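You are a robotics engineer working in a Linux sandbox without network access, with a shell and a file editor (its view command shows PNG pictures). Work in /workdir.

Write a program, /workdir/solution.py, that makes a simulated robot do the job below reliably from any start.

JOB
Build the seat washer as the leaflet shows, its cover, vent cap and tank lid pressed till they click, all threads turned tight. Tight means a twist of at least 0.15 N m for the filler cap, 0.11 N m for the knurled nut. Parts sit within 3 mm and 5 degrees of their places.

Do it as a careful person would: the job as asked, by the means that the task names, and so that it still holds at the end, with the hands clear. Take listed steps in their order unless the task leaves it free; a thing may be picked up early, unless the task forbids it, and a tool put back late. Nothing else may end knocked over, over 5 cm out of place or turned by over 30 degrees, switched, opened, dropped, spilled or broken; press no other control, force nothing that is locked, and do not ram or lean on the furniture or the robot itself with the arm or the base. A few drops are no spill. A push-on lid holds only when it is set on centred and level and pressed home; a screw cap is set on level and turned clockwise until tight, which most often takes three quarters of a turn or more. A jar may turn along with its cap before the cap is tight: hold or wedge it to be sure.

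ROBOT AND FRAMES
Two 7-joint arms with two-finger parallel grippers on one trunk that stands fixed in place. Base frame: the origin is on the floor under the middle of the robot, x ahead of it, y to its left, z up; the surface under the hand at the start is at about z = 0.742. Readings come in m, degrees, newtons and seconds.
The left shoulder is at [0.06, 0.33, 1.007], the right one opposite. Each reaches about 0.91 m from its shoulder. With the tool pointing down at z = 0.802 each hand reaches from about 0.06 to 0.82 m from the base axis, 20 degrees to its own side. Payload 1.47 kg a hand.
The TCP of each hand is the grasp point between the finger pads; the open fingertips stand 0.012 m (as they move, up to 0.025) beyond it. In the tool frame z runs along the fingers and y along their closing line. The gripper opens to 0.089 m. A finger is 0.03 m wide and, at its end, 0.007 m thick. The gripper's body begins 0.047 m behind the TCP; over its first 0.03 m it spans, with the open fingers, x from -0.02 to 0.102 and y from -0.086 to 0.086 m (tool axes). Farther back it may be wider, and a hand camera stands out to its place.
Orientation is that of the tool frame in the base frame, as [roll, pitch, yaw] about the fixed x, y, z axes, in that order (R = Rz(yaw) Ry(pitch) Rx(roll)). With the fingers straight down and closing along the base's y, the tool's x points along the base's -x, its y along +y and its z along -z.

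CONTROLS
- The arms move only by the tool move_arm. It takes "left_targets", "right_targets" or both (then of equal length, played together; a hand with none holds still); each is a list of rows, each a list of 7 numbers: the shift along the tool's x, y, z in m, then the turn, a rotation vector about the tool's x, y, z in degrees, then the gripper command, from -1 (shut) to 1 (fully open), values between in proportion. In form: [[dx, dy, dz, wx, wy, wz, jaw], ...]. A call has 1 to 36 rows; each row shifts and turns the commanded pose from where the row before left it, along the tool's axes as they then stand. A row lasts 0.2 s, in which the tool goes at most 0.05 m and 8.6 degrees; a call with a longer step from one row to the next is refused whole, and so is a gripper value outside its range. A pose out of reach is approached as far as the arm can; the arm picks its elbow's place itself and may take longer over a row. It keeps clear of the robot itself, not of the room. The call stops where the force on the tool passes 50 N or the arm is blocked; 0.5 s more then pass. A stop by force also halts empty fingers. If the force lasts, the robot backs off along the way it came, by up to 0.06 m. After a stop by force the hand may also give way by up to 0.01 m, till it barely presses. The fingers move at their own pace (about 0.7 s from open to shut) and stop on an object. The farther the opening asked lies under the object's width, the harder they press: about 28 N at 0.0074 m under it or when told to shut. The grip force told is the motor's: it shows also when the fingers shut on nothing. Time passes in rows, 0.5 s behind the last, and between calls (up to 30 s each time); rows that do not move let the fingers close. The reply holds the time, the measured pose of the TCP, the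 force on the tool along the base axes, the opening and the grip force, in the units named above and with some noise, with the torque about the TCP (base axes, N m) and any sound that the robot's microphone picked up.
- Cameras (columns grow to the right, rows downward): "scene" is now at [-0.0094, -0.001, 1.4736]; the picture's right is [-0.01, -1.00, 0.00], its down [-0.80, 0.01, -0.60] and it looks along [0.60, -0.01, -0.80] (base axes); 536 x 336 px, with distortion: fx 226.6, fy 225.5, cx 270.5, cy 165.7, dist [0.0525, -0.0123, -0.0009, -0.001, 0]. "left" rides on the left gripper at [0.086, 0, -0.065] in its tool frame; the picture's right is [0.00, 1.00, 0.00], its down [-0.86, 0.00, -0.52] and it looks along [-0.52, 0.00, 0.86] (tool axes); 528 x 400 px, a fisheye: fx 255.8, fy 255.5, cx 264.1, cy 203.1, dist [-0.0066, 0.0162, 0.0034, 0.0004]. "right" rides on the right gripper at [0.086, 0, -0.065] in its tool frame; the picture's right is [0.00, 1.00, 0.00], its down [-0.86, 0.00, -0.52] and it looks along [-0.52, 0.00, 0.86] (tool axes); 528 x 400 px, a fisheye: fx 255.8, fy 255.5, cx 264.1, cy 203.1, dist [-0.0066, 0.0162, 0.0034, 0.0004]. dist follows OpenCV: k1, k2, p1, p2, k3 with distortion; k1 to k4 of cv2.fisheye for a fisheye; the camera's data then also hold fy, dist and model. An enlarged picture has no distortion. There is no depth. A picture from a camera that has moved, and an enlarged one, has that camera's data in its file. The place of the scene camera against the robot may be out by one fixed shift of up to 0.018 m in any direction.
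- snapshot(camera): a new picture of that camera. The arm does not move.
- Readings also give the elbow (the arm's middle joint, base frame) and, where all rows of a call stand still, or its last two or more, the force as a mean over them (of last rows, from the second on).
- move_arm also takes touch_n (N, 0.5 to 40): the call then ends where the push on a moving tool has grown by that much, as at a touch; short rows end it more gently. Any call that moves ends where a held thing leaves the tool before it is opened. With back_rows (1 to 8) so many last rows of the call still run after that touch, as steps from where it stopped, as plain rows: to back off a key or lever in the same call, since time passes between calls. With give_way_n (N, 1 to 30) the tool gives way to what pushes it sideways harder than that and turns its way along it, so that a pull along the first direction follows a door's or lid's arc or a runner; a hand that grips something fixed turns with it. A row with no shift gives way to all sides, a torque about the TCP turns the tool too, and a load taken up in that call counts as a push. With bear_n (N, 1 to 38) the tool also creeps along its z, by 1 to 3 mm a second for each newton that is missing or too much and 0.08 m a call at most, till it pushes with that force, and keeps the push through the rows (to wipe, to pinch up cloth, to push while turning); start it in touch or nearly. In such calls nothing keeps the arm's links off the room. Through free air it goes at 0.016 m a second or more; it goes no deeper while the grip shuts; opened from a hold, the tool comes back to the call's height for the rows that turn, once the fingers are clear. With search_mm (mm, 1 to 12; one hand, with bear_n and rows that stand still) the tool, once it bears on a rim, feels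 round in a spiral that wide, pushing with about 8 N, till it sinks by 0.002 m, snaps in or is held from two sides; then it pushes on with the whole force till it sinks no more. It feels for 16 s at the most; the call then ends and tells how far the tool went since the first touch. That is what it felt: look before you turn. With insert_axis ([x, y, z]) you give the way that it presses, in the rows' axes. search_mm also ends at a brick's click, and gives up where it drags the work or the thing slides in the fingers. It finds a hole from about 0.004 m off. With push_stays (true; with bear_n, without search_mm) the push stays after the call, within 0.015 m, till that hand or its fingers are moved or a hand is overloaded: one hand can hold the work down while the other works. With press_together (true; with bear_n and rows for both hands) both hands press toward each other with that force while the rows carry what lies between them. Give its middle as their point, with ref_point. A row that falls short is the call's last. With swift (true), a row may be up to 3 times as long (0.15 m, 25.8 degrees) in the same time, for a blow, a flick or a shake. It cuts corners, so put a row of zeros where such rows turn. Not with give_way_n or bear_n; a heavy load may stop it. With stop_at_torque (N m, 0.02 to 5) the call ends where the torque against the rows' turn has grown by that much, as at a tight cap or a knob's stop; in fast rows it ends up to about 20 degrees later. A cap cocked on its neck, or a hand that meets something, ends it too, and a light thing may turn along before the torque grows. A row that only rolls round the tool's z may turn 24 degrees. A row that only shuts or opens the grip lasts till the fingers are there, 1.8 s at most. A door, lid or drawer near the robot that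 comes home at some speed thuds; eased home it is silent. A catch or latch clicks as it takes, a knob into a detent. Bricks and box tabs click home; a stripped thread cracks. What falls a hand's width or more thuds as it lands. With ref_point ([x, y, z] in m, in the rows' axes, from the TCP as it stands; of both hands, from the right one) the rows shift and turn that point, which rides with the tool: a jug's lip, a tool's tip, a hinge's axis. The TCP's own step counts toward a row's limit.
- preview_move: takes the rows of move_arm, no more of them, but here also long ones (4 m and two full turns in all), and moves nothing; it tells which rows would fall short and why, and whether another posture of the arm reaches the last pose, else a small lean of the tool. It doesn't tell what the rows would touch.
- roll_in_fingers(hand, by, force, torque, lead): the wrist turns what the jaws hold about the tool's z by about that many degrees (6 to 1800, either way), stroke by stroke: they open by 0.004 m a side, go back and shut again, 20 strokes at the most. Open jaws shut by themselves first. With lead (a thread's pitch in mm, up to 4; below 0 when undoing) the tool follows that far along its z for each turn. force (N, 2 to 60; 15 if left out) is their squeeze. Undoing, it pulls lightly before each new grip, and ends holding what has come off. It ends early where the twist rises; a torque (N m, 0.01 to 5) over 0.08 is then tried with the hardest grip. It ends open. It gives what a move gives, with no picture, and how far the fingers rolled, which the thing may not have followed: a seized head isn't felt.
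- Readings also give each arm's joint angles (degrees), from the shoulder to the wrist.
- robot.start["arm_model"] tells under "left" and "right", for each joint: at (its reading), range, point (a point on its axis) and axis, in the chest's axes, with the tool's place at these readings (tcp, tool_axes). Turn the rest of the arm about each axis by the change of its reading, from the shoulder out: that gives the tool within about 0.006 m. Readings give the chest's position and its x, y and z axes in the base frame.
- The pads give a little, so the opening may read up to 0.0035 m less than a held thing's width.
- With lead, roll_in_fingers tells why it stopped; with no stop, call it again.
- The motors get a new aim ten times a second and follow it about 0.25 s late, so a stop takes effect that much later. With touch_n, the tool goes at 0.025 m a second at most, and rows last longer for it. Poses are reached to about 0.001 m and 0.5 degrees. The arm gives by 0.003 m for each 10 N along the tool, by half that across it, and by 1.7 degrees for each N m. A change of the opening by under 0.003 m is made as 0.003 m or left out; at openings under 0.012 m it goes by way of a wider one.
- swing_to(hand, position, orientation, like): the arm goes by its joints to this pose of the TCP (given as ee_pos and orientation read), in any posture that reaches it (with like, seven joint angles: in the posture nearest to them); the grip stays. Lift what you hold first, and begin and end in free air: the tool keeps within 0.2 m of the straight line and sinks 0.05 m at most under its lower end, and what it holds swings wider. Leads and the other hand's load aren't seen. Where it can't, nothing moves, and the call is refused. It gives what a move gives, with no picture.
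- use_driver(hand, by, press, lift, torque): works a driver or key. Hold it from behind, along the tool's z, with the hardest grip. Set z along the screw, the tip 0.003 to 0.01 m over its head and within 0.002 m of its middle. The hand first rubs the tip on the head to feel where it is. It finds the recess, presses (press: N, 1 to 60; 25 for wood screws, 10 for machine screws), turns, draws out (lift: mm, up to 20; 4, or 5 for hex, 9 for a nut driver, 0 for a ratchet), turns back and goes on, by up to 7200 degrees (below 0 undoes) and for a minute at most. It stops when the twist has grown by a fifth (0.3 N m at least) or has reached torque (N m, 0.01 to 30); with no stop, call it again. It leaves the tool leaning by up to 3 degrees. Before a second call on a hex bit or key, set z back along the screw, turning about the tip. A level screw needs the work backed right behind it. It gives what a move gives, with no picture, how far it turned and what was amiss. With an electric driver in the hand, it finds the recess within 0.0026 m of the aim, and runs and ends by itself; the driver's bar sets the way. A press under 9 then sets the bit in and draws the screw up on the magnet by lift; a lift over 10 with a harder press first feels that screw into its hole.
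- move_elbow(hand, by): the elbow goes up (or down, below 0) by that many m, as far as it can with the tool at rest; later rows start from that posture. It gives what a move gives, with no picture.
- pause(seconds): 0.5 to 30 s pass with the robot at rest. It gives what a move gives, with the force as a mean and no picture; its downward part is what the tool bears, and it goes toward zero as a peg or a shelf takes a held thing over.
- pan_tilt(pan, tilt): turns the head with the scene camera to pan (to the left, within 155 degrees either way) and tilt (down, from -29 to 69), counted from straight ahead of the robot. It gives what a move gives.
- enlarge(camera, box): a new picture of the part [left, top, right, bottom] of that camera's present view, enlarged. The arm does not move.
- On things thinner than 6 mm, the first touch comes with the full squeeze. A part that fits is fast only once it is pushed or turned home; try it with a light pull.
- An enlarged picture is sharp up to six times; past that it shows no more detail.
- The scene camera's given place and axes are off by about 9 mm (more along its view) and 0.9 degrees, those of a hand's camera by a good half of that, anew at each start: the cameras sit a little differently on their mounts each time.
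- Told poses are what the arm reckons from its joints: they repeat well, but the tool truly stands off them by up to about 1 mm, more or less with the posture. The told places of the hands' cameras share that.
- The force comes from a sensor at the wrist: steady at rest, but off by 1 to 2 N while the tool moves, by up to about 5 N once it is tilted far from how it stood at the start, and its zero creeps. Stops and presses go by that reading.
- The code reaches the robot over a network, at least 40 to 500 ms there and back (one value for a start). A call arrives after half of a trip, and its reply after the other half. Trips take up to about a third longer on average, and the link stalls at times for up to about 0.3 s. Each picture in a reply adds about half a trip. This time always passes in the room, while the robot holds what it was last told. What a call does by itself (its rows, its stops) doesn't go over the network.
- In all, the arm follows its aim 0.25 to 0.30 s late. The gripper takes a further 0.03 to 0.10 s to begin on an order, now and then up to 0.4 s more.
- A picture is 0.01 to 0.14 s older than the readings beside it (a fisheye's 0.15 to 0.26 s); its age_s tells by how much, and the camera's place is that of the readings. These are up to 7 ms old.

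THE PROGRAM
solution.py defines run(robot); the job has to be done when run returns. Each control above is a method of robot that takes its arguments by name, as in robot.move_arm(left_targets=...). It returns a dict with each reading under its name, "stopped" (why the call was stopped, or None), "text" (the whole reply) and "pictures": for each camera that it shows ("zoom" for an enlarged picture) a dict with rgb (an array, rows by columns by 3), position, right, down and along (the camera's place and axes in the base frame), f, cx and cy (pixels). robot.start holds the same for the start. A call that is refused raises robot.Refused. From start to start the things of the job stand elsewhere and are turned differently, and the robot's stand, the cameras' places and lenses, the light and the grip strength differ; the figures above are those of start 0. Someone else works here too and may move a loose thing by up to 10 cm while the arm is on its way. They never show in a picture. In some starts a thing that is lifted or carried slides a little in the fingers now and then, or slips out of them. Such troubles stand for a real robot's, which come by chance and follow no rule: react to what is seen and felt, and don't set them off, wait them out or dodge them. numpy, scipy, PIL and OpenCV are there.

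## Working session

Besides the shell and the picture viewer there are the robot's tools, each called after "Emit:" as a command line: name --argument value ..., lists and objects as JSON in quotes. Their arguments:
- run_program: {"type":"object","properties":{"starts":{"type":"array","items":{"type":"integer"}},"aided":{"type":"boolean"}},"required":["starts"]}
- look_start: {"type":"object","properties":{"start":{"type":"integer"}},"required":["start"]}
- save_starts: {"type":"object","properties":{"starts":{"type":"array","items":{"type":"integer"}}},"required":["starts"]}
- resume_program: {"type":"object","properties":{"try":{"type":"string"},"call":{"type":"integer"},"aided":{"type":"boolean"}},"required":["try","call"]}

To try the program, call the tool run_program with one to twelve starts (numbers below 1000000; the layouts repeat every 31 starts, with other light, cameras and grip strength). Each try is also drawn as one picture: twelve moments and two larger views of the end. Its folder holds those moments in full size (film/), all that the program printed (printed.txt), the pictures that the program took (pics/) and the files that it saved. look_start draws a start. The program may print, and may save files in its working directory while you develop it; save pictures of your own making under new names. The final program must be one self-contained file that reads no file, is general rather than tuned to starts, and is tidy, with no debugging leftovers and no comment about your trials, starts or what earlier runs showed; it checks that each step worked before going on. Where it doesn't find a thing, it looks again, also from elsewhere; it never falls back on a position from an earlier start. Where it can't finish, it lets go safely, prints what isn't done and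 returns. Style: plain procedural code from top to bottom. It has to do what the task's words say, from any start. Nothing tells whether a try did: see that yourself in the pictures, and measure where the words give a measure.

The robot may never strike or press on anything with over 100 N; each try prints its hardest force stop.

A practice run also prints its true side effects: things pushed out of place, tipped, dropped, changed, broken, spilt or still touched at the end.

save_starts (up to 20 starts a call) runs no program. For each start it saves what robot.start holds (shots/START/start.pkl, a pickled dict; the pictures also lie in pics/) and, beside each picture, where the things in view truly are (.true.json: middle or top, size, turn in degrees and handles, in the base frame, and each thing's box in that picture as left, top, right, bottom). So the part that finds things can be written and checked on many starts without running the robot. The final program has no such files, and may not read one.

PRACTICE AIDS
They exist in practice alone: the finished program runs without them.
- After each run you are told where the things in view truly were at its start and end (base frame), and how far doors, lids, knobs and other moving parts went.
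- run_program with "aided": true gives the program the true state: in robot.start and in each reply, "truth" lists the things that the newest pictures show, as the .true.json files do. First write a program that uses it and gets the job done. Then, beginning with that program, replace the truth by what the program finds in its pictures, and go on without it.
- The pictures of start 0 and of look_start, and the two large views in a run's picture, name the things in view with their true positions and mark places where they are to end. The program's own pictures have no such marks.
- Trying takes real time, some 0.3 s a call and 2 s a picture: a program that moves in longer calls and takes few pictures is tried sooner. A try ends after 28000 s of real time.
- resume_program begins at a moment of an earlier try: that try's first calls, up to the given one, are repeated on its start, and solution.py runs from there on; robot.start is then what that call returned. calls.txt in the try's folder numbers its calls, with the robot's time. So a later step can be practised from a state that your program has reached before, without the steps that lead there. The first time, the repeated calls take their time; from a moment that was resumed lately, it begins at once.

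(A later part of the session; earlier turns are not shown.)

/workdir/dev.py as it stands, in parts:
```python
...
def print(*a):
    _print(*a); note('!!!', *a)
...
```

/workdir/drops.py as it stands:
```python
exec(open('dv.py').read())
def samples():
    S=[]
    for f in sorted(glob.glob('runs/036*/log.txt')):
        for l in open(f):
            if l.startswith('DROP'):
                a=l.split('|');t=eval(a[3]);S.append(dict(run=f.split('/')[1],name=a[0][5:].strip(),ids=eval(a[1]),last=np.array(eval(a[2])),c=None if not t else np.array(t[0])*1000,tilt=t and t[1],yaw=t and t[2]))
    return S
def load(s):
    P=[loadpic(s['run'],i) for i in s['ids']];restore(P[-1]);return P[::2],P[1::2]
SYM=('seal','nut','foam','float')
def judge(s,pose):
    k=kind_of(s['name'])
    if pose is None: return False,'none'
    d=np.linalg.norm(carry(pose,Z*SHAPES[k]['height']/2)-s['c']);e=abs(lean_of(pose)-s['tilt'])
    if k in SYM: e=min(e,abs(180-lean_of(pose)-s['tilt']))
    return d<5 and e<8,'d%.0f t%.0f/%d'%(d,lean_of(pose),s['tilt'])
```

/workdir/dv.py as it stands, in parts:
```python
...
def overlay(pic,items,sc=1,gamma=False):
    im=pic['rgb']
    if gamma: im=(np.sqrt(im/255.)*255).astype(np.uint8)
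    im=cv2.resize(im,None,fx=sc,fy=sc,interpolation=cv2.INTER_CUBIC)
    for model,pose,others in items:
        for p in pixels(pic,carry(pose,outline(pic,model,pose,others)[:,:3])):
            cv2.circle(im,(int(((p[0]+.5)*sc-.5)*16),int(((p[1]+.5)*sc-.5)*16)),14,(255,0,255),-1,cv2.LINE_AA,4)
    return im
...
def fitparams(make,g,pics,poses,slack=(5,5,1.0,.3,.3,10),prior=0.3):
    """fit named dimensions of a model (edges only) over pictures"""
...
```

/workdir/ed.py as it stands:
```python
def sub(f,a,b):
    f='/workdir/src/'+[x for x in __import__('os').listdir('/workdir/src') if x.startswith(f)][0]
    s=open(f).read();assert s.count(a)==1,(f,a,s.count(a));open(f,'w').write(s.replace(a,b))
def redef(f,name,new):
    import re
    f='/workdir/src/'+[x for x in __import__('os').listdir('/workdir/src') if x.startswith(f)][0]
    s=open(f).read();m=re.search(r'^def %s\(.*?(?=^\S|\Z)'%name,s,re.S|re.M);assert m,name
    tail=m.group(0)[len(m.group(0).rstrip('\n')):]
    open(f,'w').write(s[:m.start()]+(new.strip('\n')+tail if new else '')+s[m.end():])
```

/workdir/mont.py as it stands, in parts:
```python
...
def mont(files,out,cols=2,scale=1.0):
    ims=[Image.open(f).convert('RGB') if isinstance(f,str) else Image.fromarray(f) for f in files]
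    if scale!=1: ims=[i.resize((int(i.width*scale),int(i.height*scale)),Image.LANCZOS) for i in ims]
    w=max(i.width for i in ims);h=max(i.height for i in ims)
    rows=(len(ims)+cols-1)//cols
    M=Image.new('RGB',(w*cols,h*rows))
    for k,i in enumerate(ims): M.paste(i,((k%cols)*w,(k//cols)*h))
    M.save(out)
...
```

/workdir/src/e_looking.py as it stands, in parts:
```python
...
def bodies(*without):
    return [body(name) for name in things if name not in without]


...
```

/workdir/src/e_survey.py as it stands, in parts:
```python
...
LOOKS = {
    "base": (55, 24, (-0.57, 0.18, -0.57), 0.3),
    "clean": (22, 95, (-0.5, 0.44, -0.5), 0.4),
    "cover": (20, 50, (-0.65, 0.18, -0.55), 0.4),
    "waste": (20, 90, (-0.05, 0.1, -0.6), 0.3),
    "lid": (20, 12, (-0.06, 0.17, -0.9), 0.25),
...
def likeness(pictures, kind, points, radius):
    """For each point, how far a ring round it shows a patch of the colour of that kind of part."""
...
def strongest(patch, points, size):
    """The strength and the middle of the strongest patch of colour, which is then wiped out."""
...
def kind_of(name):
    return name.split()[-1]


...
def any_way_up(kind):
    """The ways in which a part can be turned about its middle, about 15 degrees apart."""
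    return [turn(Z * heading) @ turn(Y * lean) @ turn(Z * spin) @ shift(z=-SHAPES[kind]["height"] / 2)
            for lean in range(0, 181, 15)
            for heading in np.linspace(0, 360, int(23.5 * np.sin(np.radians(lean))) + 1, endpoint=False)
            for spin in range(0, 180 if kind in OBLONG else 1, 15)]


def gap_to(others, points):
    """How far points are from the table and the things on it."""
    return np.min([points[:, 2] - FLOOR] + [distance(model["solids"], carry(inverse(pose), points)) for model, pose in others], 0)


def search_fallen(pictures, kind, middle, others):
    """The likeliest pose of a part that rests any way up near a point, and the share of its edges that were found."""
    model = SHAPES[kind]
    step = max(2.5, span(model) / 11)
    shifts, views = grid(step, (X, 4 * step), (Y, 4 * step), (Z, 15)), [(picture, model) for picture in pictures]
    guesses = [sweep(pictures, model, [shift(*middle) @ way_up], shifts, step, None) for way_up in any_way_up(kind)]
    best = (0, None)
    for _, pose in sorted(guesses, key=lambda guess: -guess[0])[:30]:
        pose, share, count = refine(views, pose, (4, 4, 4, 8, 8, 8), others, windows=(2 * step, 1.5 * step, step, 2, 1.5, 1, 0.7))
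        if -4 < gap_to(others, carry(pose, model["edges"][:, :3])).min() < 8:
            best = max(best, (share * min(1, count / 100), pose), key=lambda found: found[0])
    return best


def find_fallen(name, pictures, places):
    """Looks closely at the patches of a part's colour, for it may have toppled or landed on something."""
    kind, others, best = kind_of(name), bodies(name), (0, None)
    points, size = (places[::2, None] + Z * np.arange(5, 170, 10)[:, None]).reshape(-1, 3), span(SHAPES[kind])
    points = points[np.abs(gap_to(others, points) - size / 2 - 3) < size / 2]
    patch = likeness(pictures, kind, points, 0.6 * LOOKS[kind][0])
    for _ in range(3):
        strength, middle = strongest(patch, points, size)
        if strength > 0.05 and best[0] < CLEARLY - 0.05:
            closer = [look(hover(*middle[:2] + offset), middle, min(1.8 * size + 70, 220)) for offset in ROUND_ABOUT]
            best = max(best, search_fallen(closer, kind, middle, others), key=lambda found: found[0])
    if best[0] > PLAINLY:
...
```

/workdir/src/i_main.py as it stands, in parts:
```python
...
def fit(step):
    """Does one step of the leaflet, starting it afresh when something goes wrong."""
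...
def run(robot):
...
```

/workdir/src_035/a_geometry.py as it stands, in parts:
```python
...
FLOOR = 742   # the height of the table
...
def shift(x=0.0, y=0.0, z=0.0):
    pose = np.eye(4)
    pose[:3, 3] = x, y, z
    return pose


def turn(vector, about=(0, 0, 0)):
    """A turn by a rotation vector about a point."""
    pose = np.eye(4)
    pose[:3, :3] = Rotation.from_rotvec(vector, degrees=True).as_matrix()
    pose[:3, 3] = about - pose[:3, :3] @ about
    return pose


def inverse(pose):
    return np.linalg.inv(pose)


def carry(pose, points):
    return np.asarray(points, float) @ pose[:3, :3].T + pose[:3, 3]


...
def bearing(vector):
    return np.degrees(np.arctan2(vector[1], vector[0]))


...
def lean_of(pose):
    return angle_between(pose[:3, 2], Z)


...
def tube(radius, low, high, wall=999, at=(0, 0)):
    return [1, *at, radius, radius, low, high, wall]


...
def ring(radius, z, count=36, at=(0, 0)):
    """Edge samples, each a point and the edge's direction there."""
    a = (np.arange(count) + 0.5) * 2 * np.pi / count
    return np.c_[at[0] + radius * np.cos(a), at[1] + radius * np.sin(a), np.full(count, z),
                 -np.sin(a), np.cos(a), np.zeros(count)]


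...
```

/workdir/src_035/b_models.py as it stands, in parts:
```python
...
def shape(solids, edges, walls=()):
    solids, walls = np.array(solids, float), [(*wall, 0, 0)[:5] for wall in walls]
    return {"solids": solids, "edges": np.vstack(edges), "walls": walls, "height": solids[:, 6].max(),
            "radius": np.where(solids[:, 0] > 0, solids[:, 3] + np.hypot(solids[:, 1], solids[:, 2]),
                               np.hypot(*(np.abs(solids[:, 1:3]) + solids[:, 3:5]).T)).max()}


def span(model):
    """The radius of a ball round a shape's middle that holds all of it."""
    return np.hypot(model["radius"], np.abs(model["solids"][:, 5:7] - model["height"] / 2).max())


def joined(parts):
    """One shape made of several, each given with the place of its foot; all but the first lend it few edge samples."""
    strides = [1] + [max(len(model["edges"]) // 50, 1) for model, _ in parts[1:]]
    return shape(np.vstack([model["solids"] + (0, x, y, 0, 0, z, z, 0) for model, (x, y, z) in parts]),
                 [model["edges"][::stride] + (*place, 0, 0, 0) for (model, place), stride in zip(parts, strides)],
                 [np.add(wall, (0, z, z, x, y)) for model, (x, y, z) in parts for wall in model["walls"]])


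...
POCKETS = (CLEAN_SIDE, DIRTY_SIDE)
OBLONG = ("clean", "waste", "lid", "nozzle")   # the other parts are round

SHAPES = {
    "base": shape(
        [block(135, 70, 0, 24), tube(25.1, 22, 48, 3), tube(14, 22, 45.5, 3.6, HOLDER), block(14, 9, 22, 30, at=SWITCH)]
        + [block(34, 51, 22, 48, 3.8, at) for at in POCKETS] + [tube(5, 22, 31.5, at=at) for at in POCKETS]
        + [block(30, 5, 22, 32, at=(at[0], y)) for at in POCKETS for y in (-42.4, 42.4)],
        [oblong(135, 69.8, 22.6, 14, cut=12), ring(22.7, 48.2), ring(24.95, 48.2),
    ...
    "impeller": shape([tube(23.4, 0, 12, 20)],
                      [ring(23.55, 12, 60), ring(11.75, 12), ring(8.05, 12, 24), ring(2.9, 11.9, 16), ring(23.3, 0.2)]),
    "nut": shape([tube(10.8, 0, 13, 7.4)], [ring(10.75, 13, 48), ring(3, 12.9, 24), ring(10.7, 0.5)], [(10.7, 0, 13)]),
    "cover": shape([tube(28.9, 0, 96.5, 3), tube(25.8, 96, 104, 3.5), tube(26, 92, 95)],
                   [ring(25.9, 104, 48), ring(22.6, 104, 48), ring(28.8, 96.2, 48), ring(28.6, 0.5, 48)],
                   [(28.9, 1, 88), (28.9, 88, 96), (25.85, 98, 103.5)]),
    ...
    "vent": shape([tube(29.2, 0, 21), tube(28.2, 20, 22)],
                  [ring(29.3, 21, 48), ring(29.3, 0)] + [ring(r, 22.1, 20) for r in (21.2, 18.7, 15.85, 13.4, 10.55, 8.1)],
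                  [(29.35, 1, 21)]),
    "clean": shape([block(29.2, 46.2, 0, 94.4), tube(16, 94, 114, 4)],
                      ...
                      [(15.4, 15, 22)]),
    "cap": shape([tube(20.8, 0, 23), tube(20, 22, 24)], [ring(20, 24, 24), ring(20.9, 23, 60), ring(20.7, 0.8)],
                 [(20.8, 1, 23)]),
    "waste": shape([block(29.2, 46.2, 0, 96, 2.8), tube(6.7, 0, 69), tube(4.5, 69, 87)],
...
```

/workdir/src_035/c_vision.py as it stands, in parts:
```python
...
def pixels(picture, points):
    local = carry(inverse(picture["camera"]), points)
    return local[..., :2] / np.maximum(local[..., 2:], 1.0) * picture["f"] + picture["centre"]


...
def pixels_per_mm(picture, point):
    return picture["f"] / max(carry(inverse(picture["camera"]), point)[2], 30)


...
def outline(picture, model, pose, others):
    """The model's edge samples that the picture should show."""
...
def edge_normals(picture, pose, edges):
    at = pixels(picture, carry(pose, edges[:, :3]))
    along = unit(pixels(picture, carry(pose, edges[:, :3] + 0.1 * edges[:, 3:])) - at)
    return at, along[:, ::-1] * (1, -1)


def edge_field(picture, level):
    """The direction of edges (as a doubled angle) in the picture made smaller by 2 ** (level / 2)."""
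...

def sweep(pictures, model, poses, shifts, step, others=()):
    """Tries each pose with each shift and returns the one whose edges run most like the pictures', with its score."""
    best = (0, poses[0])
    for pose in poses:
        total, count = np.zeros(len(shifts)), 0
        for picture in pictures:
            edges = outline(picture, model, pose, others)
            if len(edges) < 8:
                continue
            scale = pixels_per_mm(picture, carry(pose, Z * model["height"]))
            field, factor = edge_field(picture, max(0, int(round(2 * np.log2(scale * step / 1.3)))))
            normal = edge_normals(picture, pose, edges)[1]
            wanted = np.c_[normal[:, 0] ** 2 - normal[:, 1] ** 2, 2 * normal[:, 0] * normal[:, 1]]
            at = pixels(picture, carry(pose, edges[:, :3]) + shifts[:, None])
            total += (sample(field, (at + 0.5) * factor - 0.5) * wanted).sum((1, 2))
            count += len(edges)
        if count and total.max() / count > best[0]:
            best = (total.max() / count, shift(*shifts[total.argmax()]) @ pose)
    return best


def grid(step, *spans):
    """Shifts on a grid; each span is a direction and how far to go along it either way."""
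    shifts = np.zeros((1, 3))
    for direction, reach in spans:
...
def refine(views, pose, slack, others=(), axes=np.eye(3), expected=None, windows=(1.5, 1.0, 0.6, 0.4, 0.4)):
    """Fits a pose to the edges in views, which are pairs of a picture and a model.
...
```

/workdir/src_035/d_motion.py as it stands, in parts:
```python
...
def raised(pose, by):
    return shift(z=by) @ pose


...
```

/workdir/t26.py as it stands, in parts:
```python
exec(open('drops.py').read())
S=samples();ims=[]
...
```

View /workdir/v.png

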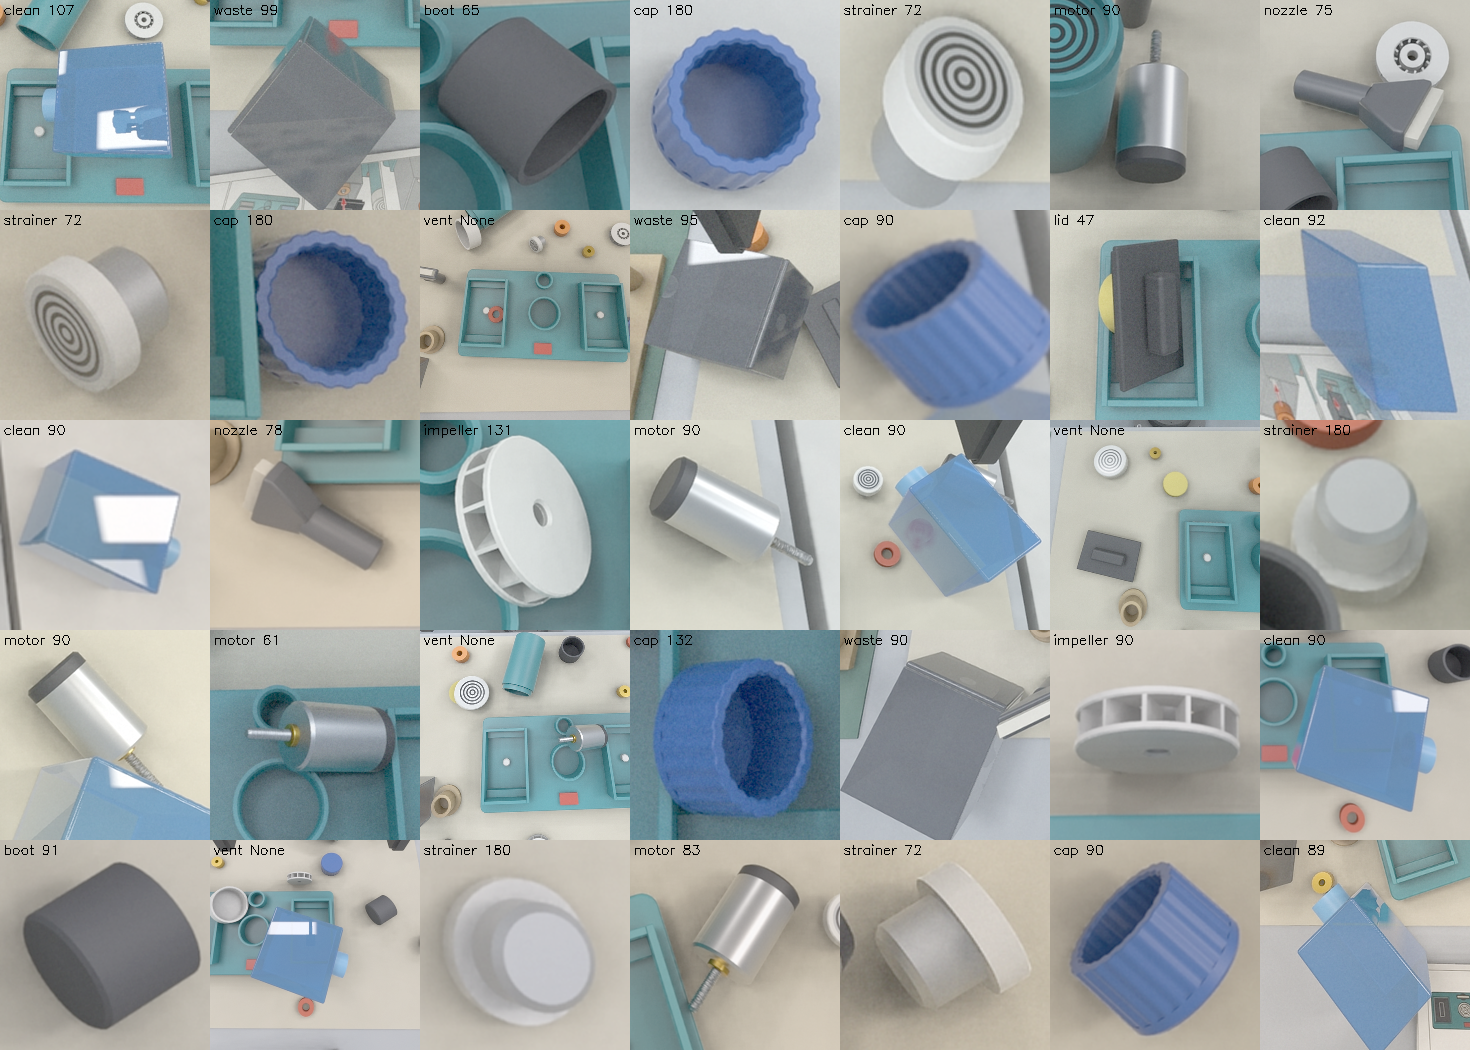

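```bash
cd /workdir; export OMP_NUM_THREADS=1; cat > e41.py <<'E'
from ed import *
sub('b_m','ring(2.9, 11.9, 16), ring(23.3, 0.2)]),','ring(2.9, 11.9, 16), ring(23.3, 0.2),\n                       ring(3.4, 0, 12)]),')
sub('b_m','ring(28.8, 96.2, 48), ring(28.6, 0.5, 48)],','ring(28.8, 96.2, 48), ring(28.6, 0.5, 48), ring(26, 0, 24)],')
sub('b_m','''[ring(29.3, 21, 48), ring(29.3, 0)] + [ring(r, 22.1, 20) for r in (21.2, 18.7, 15.85, 13.4, 10.55, 8.1)],
                  [(29.35, 1, 21)]),''','''[ring(29.3, 21, 48), ring(29.3, 0), ring(26.3, 0)]
                  + [ring(r, 22.1, 20) for r in (21.2, 18.7, 15.85, 13.4, 10.55, 8.1)], [(29.35, 1, 21)]),''')
sub('b_m','''[ring(20, 24, 24), ring(20.9, 23, 60), ring(20.7, 0.8)],
                 [(20.8, 1, 23)]),''','''
                 [ring(20, 24, 24), ring(20.9, 23, 60), ring(20.7, 0.8), ring(16.6, 0)], [(20.8, 1, 23)]),''')
sub('b_m','tube(20, 22, 24)], \n','tube(20, 22, 24)],\n')
sub('b_m','''OBLONG = ("clean", "waste", "lid", "nozzle")   # the other parts are round
''','''OBLONG = ("clean", "waste", "lid", "nozzle")    # the other parts are round
EITHER_WAY = ("seal", "nut", "foam", "float")   # these have no top or bottom
''')
sub('b_m','''def joined(parts):''','''def lowest(model, pose):
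    return carry(pose, model["edges"][:, :3])[:, 2].min()


def flipped(model, pose):
    return pose @ turn(Y * 180, Z * model["height"] / 2)


def joined(parts):''')
redef('e_s','search_fallen','''
def search_fallen(pictures, kind, middle, others):
    """The likeliest pose of a part that rests any way up near a point, and the share of its edges that were found."""
    model, size = SHAPES[kind], span(SHAPES[kind])
    sparse = dict(model, edges=model["edges"][::len(model["edges"]) // 70 + 1])
    step, poses = max(1.5, size / 10), [shift(*middle) @ way_up for way_up in any_way_up(kind)]
    on_table = [raised(pose, FLOOR + 1 - lowest(model, pose)) for pose in poses]
    guesses = []
    for poses, shifts in ((on_table, grid(step, (X, size + 6), (Y, size + 6))),
                          (poses, grid(step, (X, 5 * step), (Y, 5 * step), (Z, 5 * step)))):
        guesses += sorted((sweep(pictures, sparse, [pose], shifts, step, None) for pose in poses), key=lambda guess: -guess[0])[:40]
    step *= 0.7
    shifts = grid(step, (X, step), (Y, step), (Z, 2 * step))
    guesses = sorted((sweep(pictures, model, [pose], shifts, step) for _, pose in guesses), key=lambda guess: -guess[0])
    fits = []
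    for _, pose in guesses[:10]:
        for _ in range(2):
            pose, share, count = refine([(picture, model) for picture in pictures], pose, (4, 4, 4, 8, 8, 8), others,
                                        windows=(2 * step, 1.5 * step, step, 1.5, 1, 0.7))
            twin = any(body is model and np.linalg.norm((place - pose)[:3, 3]) < 10 for body, place in others)
            if -4 < gap_to(others, carry(pose, model["edges"][:, :3])).min() < 8 and not twin:
                fits.append((count * (share - 0.4), share * min(1, count / 100), pose))
            pose = flipped(model, pose)
    return max(fits, key=lambda fit: fit[0], default=(0, 0, None))[1:]
''')
E
python3 e41.py; cat > t25.py <<'E'
exec(open('drops.py').read())
S=[s for s in samples() if s['c'] is not None and s['c'][2]>700];part=int(sys.argv[1]);only=[int(a) for a in sys.argv[2:]];out={}
for i,s in list(enumerate(S))[part::2]:
    if only and i not in only: continue
    W,C=load(s);k=kind_of(s['name']);others=bodies(s['name']);t=time.time()
    places=grid(5,(X,140),(Y,140))+(*(s['c'][:2]+(40,-30)),FLOOR)
    points, size = (places[::2, None] + Z * np.arange(5, 170, 10)[:, None]).reshape(-1, 3), span(SHAPES[k])
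    points = points[np.abs(gap_to(others, points) - size / 2 - 3) < size / 2]
    patch = likeness(W, k, points, 0.6 * LOOKS[k][0]);c=[strongest(patch,points,size) for _ in range(5)]
    ds=[np.linalg.norm(m-s['c']) for _,m in c];j=([n for n in range(5) if ds[n]<size+5]+[int(np.argmin(ds))])[0];t1=time.time()
    sh,pose=search_fallen(C,k,c[j][1] if ds[j]<size+5 else s['c']+3,others);ok,txt=judge(s,pose)
    print(i,k,'rank%d st%.2f d%.0f'%(j,c[j][0],ds[j]),'OK' if ok else 'BAD','%.2f'%sh,txt,'z%d'%s['c'][2],'%.0fs'%(time.time()-t1),flush=True)
    pickle.dump(pose,open('/tmp/fallen%d.pkl'%i,'wb'))
E
(timeout 570 python3 t25.py 0 > /tmp/b0.txt 2>&1 &) ; timeout 570 python3 t25.py 1 > /tmp/b1.txt 2>&1; sleep 3; sort -n /tmp/b0.txt /tmp/b1.txt | paste - - | column -t -s$'\t'
```

```text
bash: column: command not found
```

```bash
cd /workdir; sort -n /tmp/b0.txt /tmp/b1.txt | sed 's/rank/r/;s/st0//;s/ 0\./ ./' | paste - - 
```

```text
0 impeller r0 .61 d10 OK .84 d2 t1/0 z748 11s	1 clean r0 .58 d4 BAD .34 d25 t92/107 z818 109s
2 waste r0 .45 d16 BAD .79 d2 t81/99 z786 78s	3 cap r0 .83 d4 OK .84 d2 t1/0 z754 13s
4 float r0 .63 d6 OK .93 d1 t91/90 z756 13s	5 nut r0 .61 d6 OK .65 d2 t94/90 z752 12s
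6 foam r0 .74 d6 OK .83 d2 t1/0 z751 11s	7 seal r0 .54 d6 OK .93 d2 t1/0 z746 11s
8 lid r0 .76 d16 OK .75 d3 t2/0 z756 83s	9 boot r0 .36 d11 BAD .00 none z792 15s
10 cap r2 .25 d12 OK .76 d2 t178/180 z752 13s	11 float r0 .67 d10 OK .69 d3 t90/90 z756 14s
12 seal r0 .48 d6 OK .91 d2 t1/0 z746 12s	13 strainer r2 .49 d56 OK .75 d4 t73/72 z756 11s
14 motor r0 .61 d49 BAD .44 d18 t75/90 z760 19s	15 nozzle r2 .67 d22 OK .77 d2 t75/75 z763 130s
16 cover r1 .58 d13 OK .72 d2 t110/110 z815 19s	17 foam r0 .77 d6 OK .91 d2 t2/0 z751 11s
18 seal r0 .32 d15 OK .81 d2 t2/180 z770 13s	19 strainer r0 .62 d6 OK .64 d2 t77/72 z756 13s
20 cap r2 .20 d17 OK .66 d2 t178/180 z754 13s	21 impeller r0 .57 d9 OK .86 d1 t1/0 z748 11s
22 boot r0 .71 d7 OK .88 d2 t0/0 z760 10s	23 lid r0 .78 d29 OK .73 d2 t2/0 z756 80s
24 nut r0 .45 d4 OK .75 d3 t178/0 z748 10s	25 float r0 .51 d5 OK .91 d2 t90/90 z780 14s
26 impeller r0 .64 d14 OK .60 d2 t4/4 z774 12s	28 waste r0 .43 d74 OK .63 d4 t96/95 z778 80s
30 cap r0 .69 d15 OK .52 d3 t92/90 z763 12s	32 lid r2 .16 d15 OK .49 d2 t40/47 z805 82s
34 float r0 .57 d9 OK .76 d2 t0/0 z751 12s	
```

```bash
cd /workdir; export OMP_NUM_THREADS=1; cat > e42.py <<'E'
from ed import *
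redef('c_','sweep','''
def sweep(pictures, model, poses, shifts, step, others=()):
    """Tries each pose with each shift and returns the one whose edges run most like the pictures', with its score."""
    best = (0, poses[0])
    for pose in poses:
        total, count = np.zeros(len(shifts)), 0
        for picture in pictures:
            edges = outline(picture, model, pose, others)
            if len(edges) < 8:
                continue
            scale = pixels_per_mm(picture, carry(pose, Z * model["height"]))
            field, factor = edge_field(picture, max(0, int(round(2 * np.log2(scale * step / 1.3)))))
            normal = edge_normals(picture, pose, edges)[1]
            wanted = np.c_[normal[:, 0] ** 2 - normal[:, 1] ** 2, 2 * normal[:, 0] * normal[:, 1]]
            points, moves = carry(inverse(picture["camera"]) @ pose, edges[:, :3]), shifts @ picture["camera"][:3, :3]
            x, y, z = (np.add.outer(moves[:, k], points[:, k], dtype=np.float32) for k in range(3))
            zoom, centre = np.float32(picture["f"] * factor) / z, np.float32((picture["centre"] + 0.5) * factor - 0.5)
            found = cv2.remap(field, x * zoom + centre[0], y * zoom + centre[1], cv2.INTER_LINEAR)
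            total += found.reshape(len(shifts), -1) @ np.float32(wanted.ravel())
            count += len(edges)
        if count and total.max() / count > best[0]:
            best = (total.max() / count, shift(*shifts[total.argmax()]) @ pose)
    return best
''')
E
python3 e42.py; python3 - <<'E'
import cProfile,pstats,sys
exec(open('drops.py').read())
S=[s for s in samples() if s['c'] is not None and s['c'][2]>700]
s=S[8];W,C=load(s);k=kind_of(s['name'])
cProfile.run("r=search_fallen(C,k,s['c']+3,bodies(s['name']))",'/tmp/prof');print(r[0],judge(s,r[1]),edge_field(C[0],2)[0].dtype)
pstats.Stats('/tmp/prof').sort_stats('tottime').print_stats(8)
E
```

```text
0.7438271604938271 (np.True_, 'd3 t2/0') float32
Thu Dec 24 20:45:08 2026    /tmp/prof

         4529187 function calls in 27.513 seconds

   Ordered by: internal time
   List reduced from 202 to 8 due to restriction <8>

   ncalls  tottime  percall  cumtime  percall filename:lineno(function)
    14712    7.135    0.000    7.135    0.000 {remap}
    40896    5.402    0.000    5.402    0.000 {method 'outer' of 'numpy.ufunc' objects}
     4544    3.887    0.001   23.451    0.005 /workdir/src/c_vision.py:91(sweep)
   152520    1.076    0.000    1.128    0.000 /workdir/src/a_geometry.py:38(carry)
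     7320    0.736    0.000    3.038    0.000 /workdir/src/c_vision.py:32(unhidden)
    14629    0.652    0.000    1.122    0.000 /workdir/src/a_geometry.py:85(distance)
```

```bash
cd /workdir; export OMP_NUM_THREADS=1; (python3 t25.py 0 > /tmp/b0.txt 2>&1 &) ; timeout 575 python3 t25.py 1 > /tmp/b1.txt 2>&1; sleep 3; cat > bs.sh <<'E'
sort -n /tmp/b0.txt /tmp/b1.txt > /tmp/b.txt; echo OK $(grep -c OK /tmp/b.txt) of $(wc -l < /tmp/b.txt); awk '$6=="BAD" || $7<0.6 || $3>"rank1"' /tmp/b.txt
E
sh bs.sh
```

```text
OK 67 of 84
1 clean rank0 st0.58 d4 BAD 0.34 d25 t92/107 z818 36s
2 waste rank0 st0.45 d16 BAD 0.79 d2 t81/99 z786 27s
9 boot rank0 st0.36 d11 BAD 0.00 none z792 7s
10 cap rank2 st0.25 d12 OK 0.76 d2 t178/180 z752 6s
13 strainer rank2 st0.49 d56 OK 0.75 d4 t73/72 z756 6s
14 motor rank0 st0.61 d49 BAD 0.44 d18 t75/90 z760 9s
15 nozzle rank2 st0.67 d22 OK 0.77 d2 t75/75 z763 35s
20 cap rank2 st0.20 d17 OK 0.66 d2 t178/180 z754 8s
30 cap rank0 st0.69 d15 OK 0.52 d3 t92/90 z763 7s
32 lid rank2 st0.16 d15 OK 0.49 d2 t40/47 z805 24s
33 clean rank0 st0.44 d15 BAD 0.36 d21 t88/92 z788 31s
35 clean rank0 st0.71 d29 BAD 0.23 d17 t91/90 z769 32s
38 motor rank2 st0.45 d7 OK 0.80 d0 t0/0 z782 9s
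45 motor rank1 st0.57 d28 BAD 0.63 d6 t90/90 z760 7s
46 clean rank0 st0.73 d18 BAD 0.72 d5 t92/90 z788 32s
52 motor rank0 st0.70 d39 BAD 0.26 d28 t87/90 z760 8s
53 impeller rank0 st0.58 d9 OK 0.54 d1 t3/0 z748 6s
56 waste rank1 st0.35 d44 BAD 0.00 none z838 29s
59 nozzle rank1 st0.64 d7 BAD 0.37 d31 t76/0 z786 35s
60 motor rank0 st0.63 d16 OK 0.54 d4 t59/61 z800 9s
62 cap rank0 st0.26 d11 BAD 0.64 d1 t48/132 z789 6s
63 lid rank0 st0.49 d18 BAD 0.49 d16 t3/26 z799 25s
64 cover rank0 st0.67 d12 BAD 0.41 d7 t81/90 z771 9s
68 motor rank4 st0.44 d28 OK 0.64 d2 t0/0 z782 8s
72 clean rank0 st0.69 d2 BAD 0.25 d18 t111/90 z819 34s
73 boot rank0 st0.31 d12 OK 0.54 d2 t88/91 z763 6s
75 strainer rank1 st0.66 d2 OK 0.53 d2 t179/180 z753 6s
76 motor rank0 st0.67 d29 BAD 0.34 d55 t137/83 z764 8s
79 strainer rank0 st0.62 d7 BAD 0.52 d2 t60/72 z756 7s
```

```bash
cd /workdir; export OMP_NUM_THREADS=1; cat > t30.py <<'E'
exec(open('drops.py').read())
S=[s for s in samples() if s['c'] is not None and s['c'][2]>700];ims=[]
for i in map(int,sys.argv[1].split(',')):
    s=S[i];W,C=load(s);k=kind_of(s['name']);pose=pickle.load(open('/tmp/fallen%d.pkl'%i,'rb'))
    for v in map(int,sys.argv[2].split(',')):
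        im=overlay(C[v],[] if pose is None else [(SHAPES[k],pose,())],1,True)[::-1,::-1].copy();im=cv2.resize(im,(340,340),interpolation=cv2.INTER_AREA)
        cv2.putText(im,'%d %s %s'%(i,k,s['tilt']),(3,14),0,.5,(255,0,0));ims.append(im)
mont(ims,'v.png',4,1)
E
python3 t30.py 14,52,76,45,1,33,35,72,59,64,63,9 0
```

```text
(no output)
```

View /workdir/v.png

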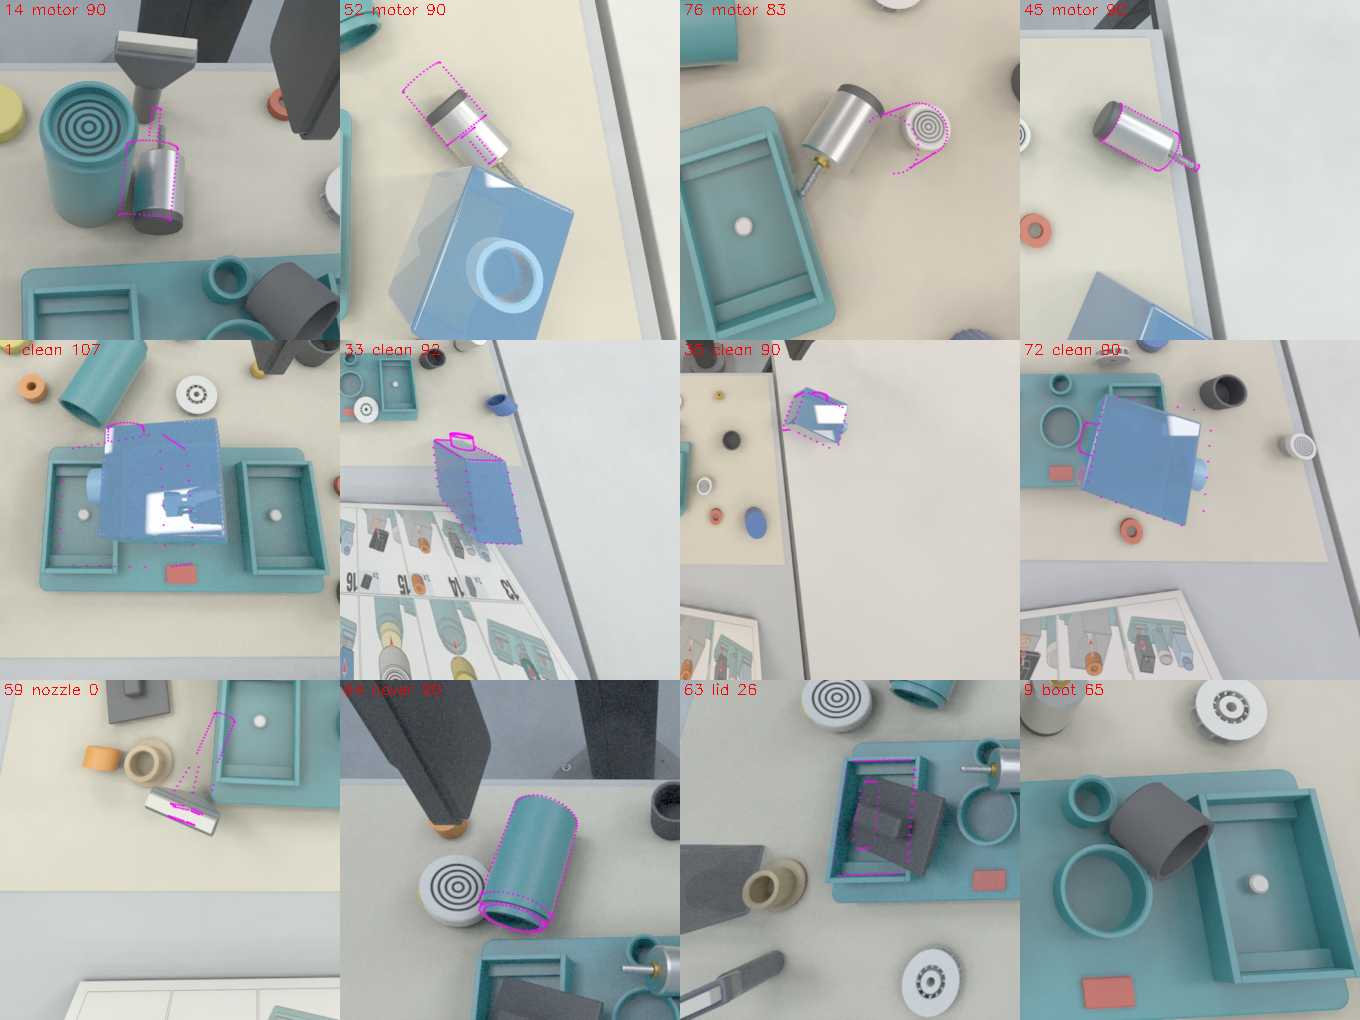

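```bash
cd /workdir; export OMP_NUM_THREADS=1; cat > t31.py <<'E'
exec(open('drops.py').read())
S=[s for s in samples() if s['c'] is not None and s['c'][2]>700]
_r=refine;_s=sweep
for i in map(int,sys.argv[1].split(',')):
    s=S[i];W,C=load(s);k=kind_of(s['name']);O=bodies(s['name']);m=SHAPES[k];L=[];G=[]
    def refine(*a,**kw):
        r=_r(*a,**kw);L.append((round(r[1],2),r[2],judge(s,r[0])[1],round(gap_to(O,carry(r[0],m['edges'][:,:3])).min())));return r
    def sweep(P,mm,poses,sh,st,o=()):
        r=_s(P,mm,poses,sh,st,o);G.append((r[0],o is None,np.linalg.norm(carry(r[1],Z*m['height']/2)-s['c']),lean_of(r[1])));return r
    r=search_fallen(C,k,s['c']+(5,-5,3),O);G=np.array(G)
    print(i,k,round(r[0],2),judge(s,r[1]),sorted(L,key=lambda l:-l[0])[:3])
    for st in(1,0):
        g=G[G[:,1]==st];g=g[np.argsort(-g[:,0])];ok=np.flatnonzero((g[:,2]<8)&(abs(g[:,3]-s['tilt'])<12));print('   stage',st,'best %.2f'%g[0,0],'true rank',ok[:1],g[ok[:1],0])
E
python3 t31.py 14,52,76,59,9 > /tmp/a.txt & python3 t31.py 1,33,72,64,63; wait; cat /tmp/a.txt | sed 's/np.float64//g;s/np.True_/T/;s/np.False_/F/'
```

```text
1 clean 0.19 (np.False_, 'd95 t113/107') [(np.float64(0.45), 132, 'd49 t154/107', -12), (np.float64(0.32), 414, 'd62 t60/107', -24), (np.float64(0.31), 424, 'd57 t57/107', -36)]
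   stage 1 best 0.19 true rank [1529] [0.09]
   stage 0 best 0.23 true rank [] []
33 clean 0.36 (np.False_, 'd21 t88/92') [(np.float64(0.36), 420, 'd21 t88/92', 0), (np.float64(0.34), 420, 'd21 t88/92', 0), (np.float64(0.33), 233, 'd21 t49/92', -9)]
   stage 1 best 0.40 true rank [112] [0.25]
   stage 0 best 0.40 true rank [59] [0.27]
72 clean 0.25 (np.False_, 'd40 t97/90') [(np.float64(0.36), 258, 'd37 t91/90', -12), (np.float64(0.35), 217, 'd44 t94/90', 26), (np.float64(0.34), 250, 'd34 t98/90', -10)]
   stage 1 best 0.32 true rank [683] [0.17]
   stage 0 best 0.33 true rank [] []
64 cover 0.4 (np.False_, 'd7 t81/90') [(np.float64(0.78), 499, 'd2 t90/90', -6), (np.float64(0.78), 499, 'd2 t90/90', -6), (np.float64(0.78), 499, 'd2 t90/90', -6)]
   stage 1 best 0.38 true rank [2] [0.37]
   stage 0 best 0.46 true rank [0] [0.46]
63 lid 0.45 (np.False_, 'd16 t2/26') [(np.float64(0.75), 95, 'd29 t166/26', -4), (np.float64(0.67), 87, 'd33 t160/26', -8), (np.float64(0.57), 46, 'd33 t163/26', -9)]
   stage 1 best 0.39 true rank [134] [0.29]
   stage 0 best 0.62 true rank [] []
14 motor 0.41 (F, 'd32 t176/90') [((0.75), 4, 'd66 t17/90', -1), ((0.43), 271, 'd19 t30/90', -7), ((0.41), 191, 'd32 t176/90', 6)]
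   stage 1 best 0.22 true rank [9] [0.16]
   stage 0 best 0.25 true rank [12] [0.23]
52 motor 0.36 (F, 'd37 t28/90') [((0.52), 182, 'd7 t104/90', -9), ((0.51), 190, 'd8 t103/90', -8), ((0.39), 350, 'd26 t4/90', -16)]
   stage 1 best 0.32 true rank [43] [0.21]
   stage 0 best 0.36 true rank [22] [0.28]
76 motor 0.35 (F, 'd9 t83/83') [((0.43), 331, 'd5 t74/83', -7), ((0.38), 289, 'd2 t101/83', -8), ((0.36), 263, 'd30 t178/83', -44)]
   stage 1 best 0.23 true rank [68] [0.16]
   stage 0 best 0.29 true rank [6] [0.25]
59 nozzle 0 (False, 'none') [((0.39), 203, 'd68 t94/0', -8), ((0.38), 217, 'd70 t96/0', -13), ((0.38), 216, 'd69 t89/0', -8)]
   stage 1 best 0.45 true rank [395] [0.25]
   stage 0 best 0.50 true rank [] []
9 boot 0 (False, 'none') [((0.57), 47, 'd58 t173/65', -9), ((0.52), 107, 'd47 t173/65', -11), ((0.51), 112, 'd46 t173/65', -10)]
   stage 1 best 0.46 true rank [10] [0.4]
   stage 0 best 0.58 true rank [29] [0.43]
```

```bash
cd /workdir; export OMP_NUM_THREADS=1; cat > t32.py <<'E'
exec(open('drops.py').read())
S=[s for s in samples() if s['c'] is not None and s['c'][2]>700];ims=[]
for i in map(int,sys.argv[1].split(',')):
    s=S[i];W,C=load(s);k=kind_of(s['name']);m=SHAPES[k]
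    poses=[shift(*s['c'])@turn(Z*h)@turn(Y*s['tilt'])@shift(z=-m['height']/2) for h in range(0,360,3)]
    sc,pose=sweep(C,m,poses,grid(1,(X,2),(Y,2),(Z,3)),1)
    pose,sh,n=refine([(p,m) for p in C],pose,(2,2,2,1,1,3),(),windows=(1.5,1,.7));print(i,sc,sh,n,judge(s,pose),bearing(pose[:3,2]),s['yaw'])
    for p in C[:2]:
        im=overlay(p,[(m,pose,())],2,True);c=(pixels(p,s['c'])*2).astype(int);r=int(2*pixels_per_mm(p,s['c'])*span(m)*1.1)
        ims.append(cv2.resize(im[max(c[1]-r,0):c[1]+r,max(c[0]-r,0):c[0]+r][::-1,::-1],(400,400),interpolation=cv2.INTER_AREA))
mont(ims,'v.png',4,1)
E
python3 t32.py 76,52,45,14
```

```text
76 0.39402620966841534 0.6737804878048781 328 (np.True_, 'd2 t83/83') -35.485264146097 44.0
52 0.3172445170926732 0.6171617161716172 303 (np.True_, 'd3 t90/90') 39.112330899208786 -51.0
45 0.43405607994029066 0.6854304635761589 302 (np.True_, 'd2 t90/90') 60.375419680427385 150.0
14 0.37382875115747943 0.7322834645669292 254 (np.True_, 'd2 t89/90') 175.35833912777295 85.0
```

View /workdir/v.png

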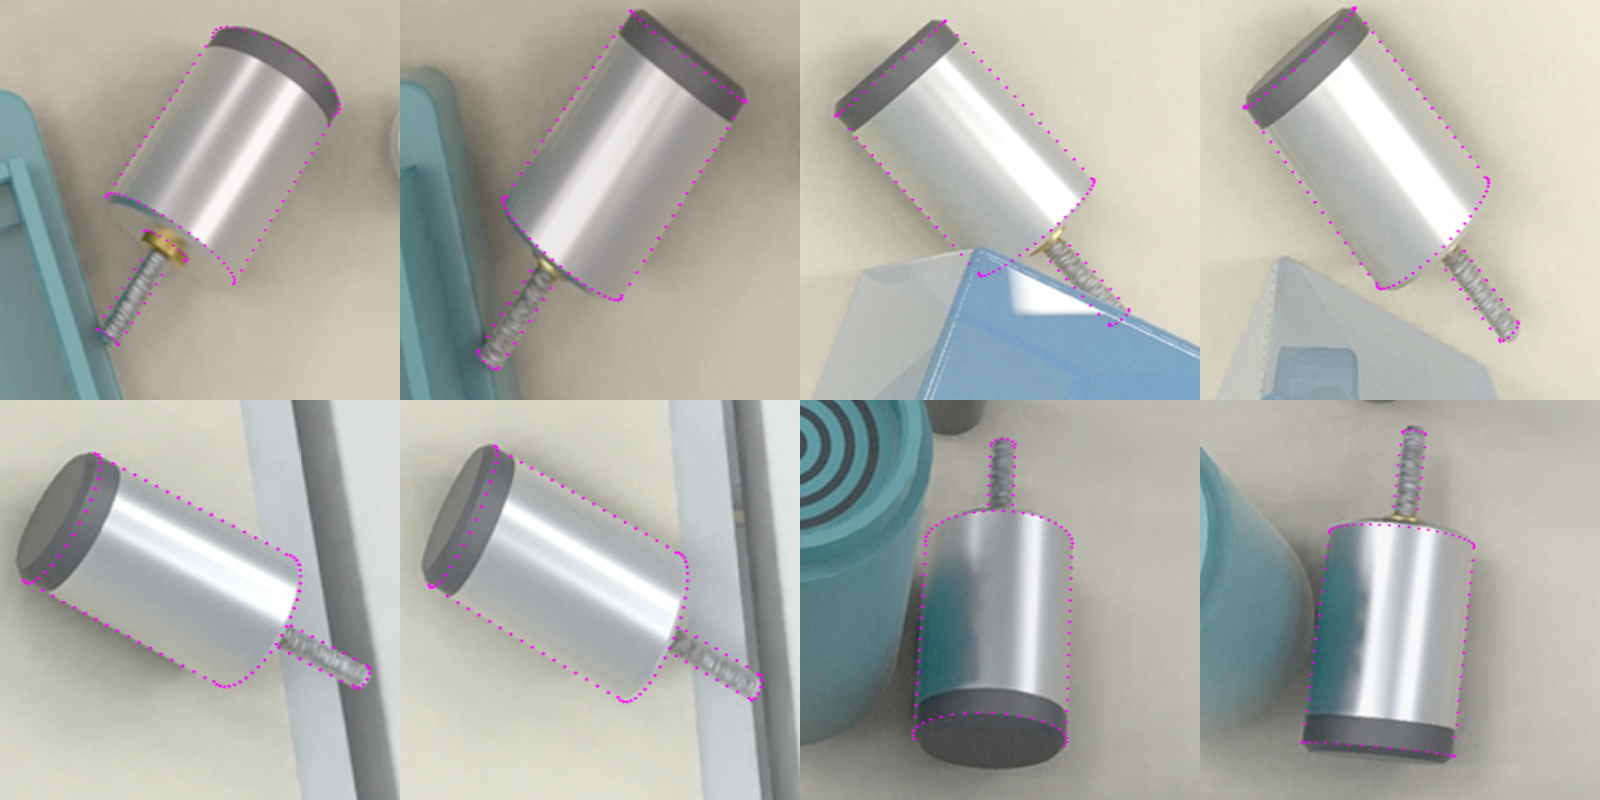

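```bash
cd /workdir; export OMP_NUM_THREADS=1; cat > t33.py <<'E'
exec(open('drops.py').read())
S=[s for s in samples() if s['c'] is not None and s['c'][2]>700]
def mk_motor(g): return shape([tube(17.8, 1.8, 54), tube(16,0,2), tube(6, 54, 56.5), tube(2.9, 56, 81)],[ring(17.8, 52.6, 48), ring(6, 54.5, 20), ring(3, 79.7, 12), ring(18, g['z0']),ring(g['r1'],g['z1'],48),ring(g['rb'],0)])
def mk_boot(g): return shape([tube(21.3, 1.5, 36, 2.7), tube(19.5, 0, 4)],[ring(21.3, 35.9, 60), ring(18.2, 35, 48), ring(21.2, g['z0']),ring(g['rb'],0)])
for kind,mk,g in(('motor',mk_motor,dict(z0=2.2,r1=17.9,z1=8,rb=16.5)),('boot',mk_boot,dict(z0=1.3,rb=20))):
    P=[];T=[]
    for s in S:
        if s['name']!=kind or (kind=='boot' and s['tilt']<30): continue
        W,C=load(s);m=SHAPES[kind]
        poses=[shift(*s['c'])@turn(Z*h)@turn(Y*s['tilt'])@shift(z=-m['height']/2) for h in range(0,360,3)]
        sc,pose=sweep(C,m,poses,grid(1,(X,2),(Y,2),(Z,3)),1)
        pose,sh,n=refine([(p,m) for p in C],pose,(2,2,2,1,1,3),(),windows=(1.5,1,.7))
        if sh>.5: P+=C;T+=[pose]*3
    print(kind,len(P),fitparams(mk,g,P,T,slack=(.5,.5,.5,.5,.5,.5))[0])
E
python3 t33.py
```

```text
motor 21 {'z0': 1.89, 'r1': 17.83, 'z1': 7.98, 'rb': 15.97}
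boot 3 {'z0': 1.38, 'rb': 19.69}
```

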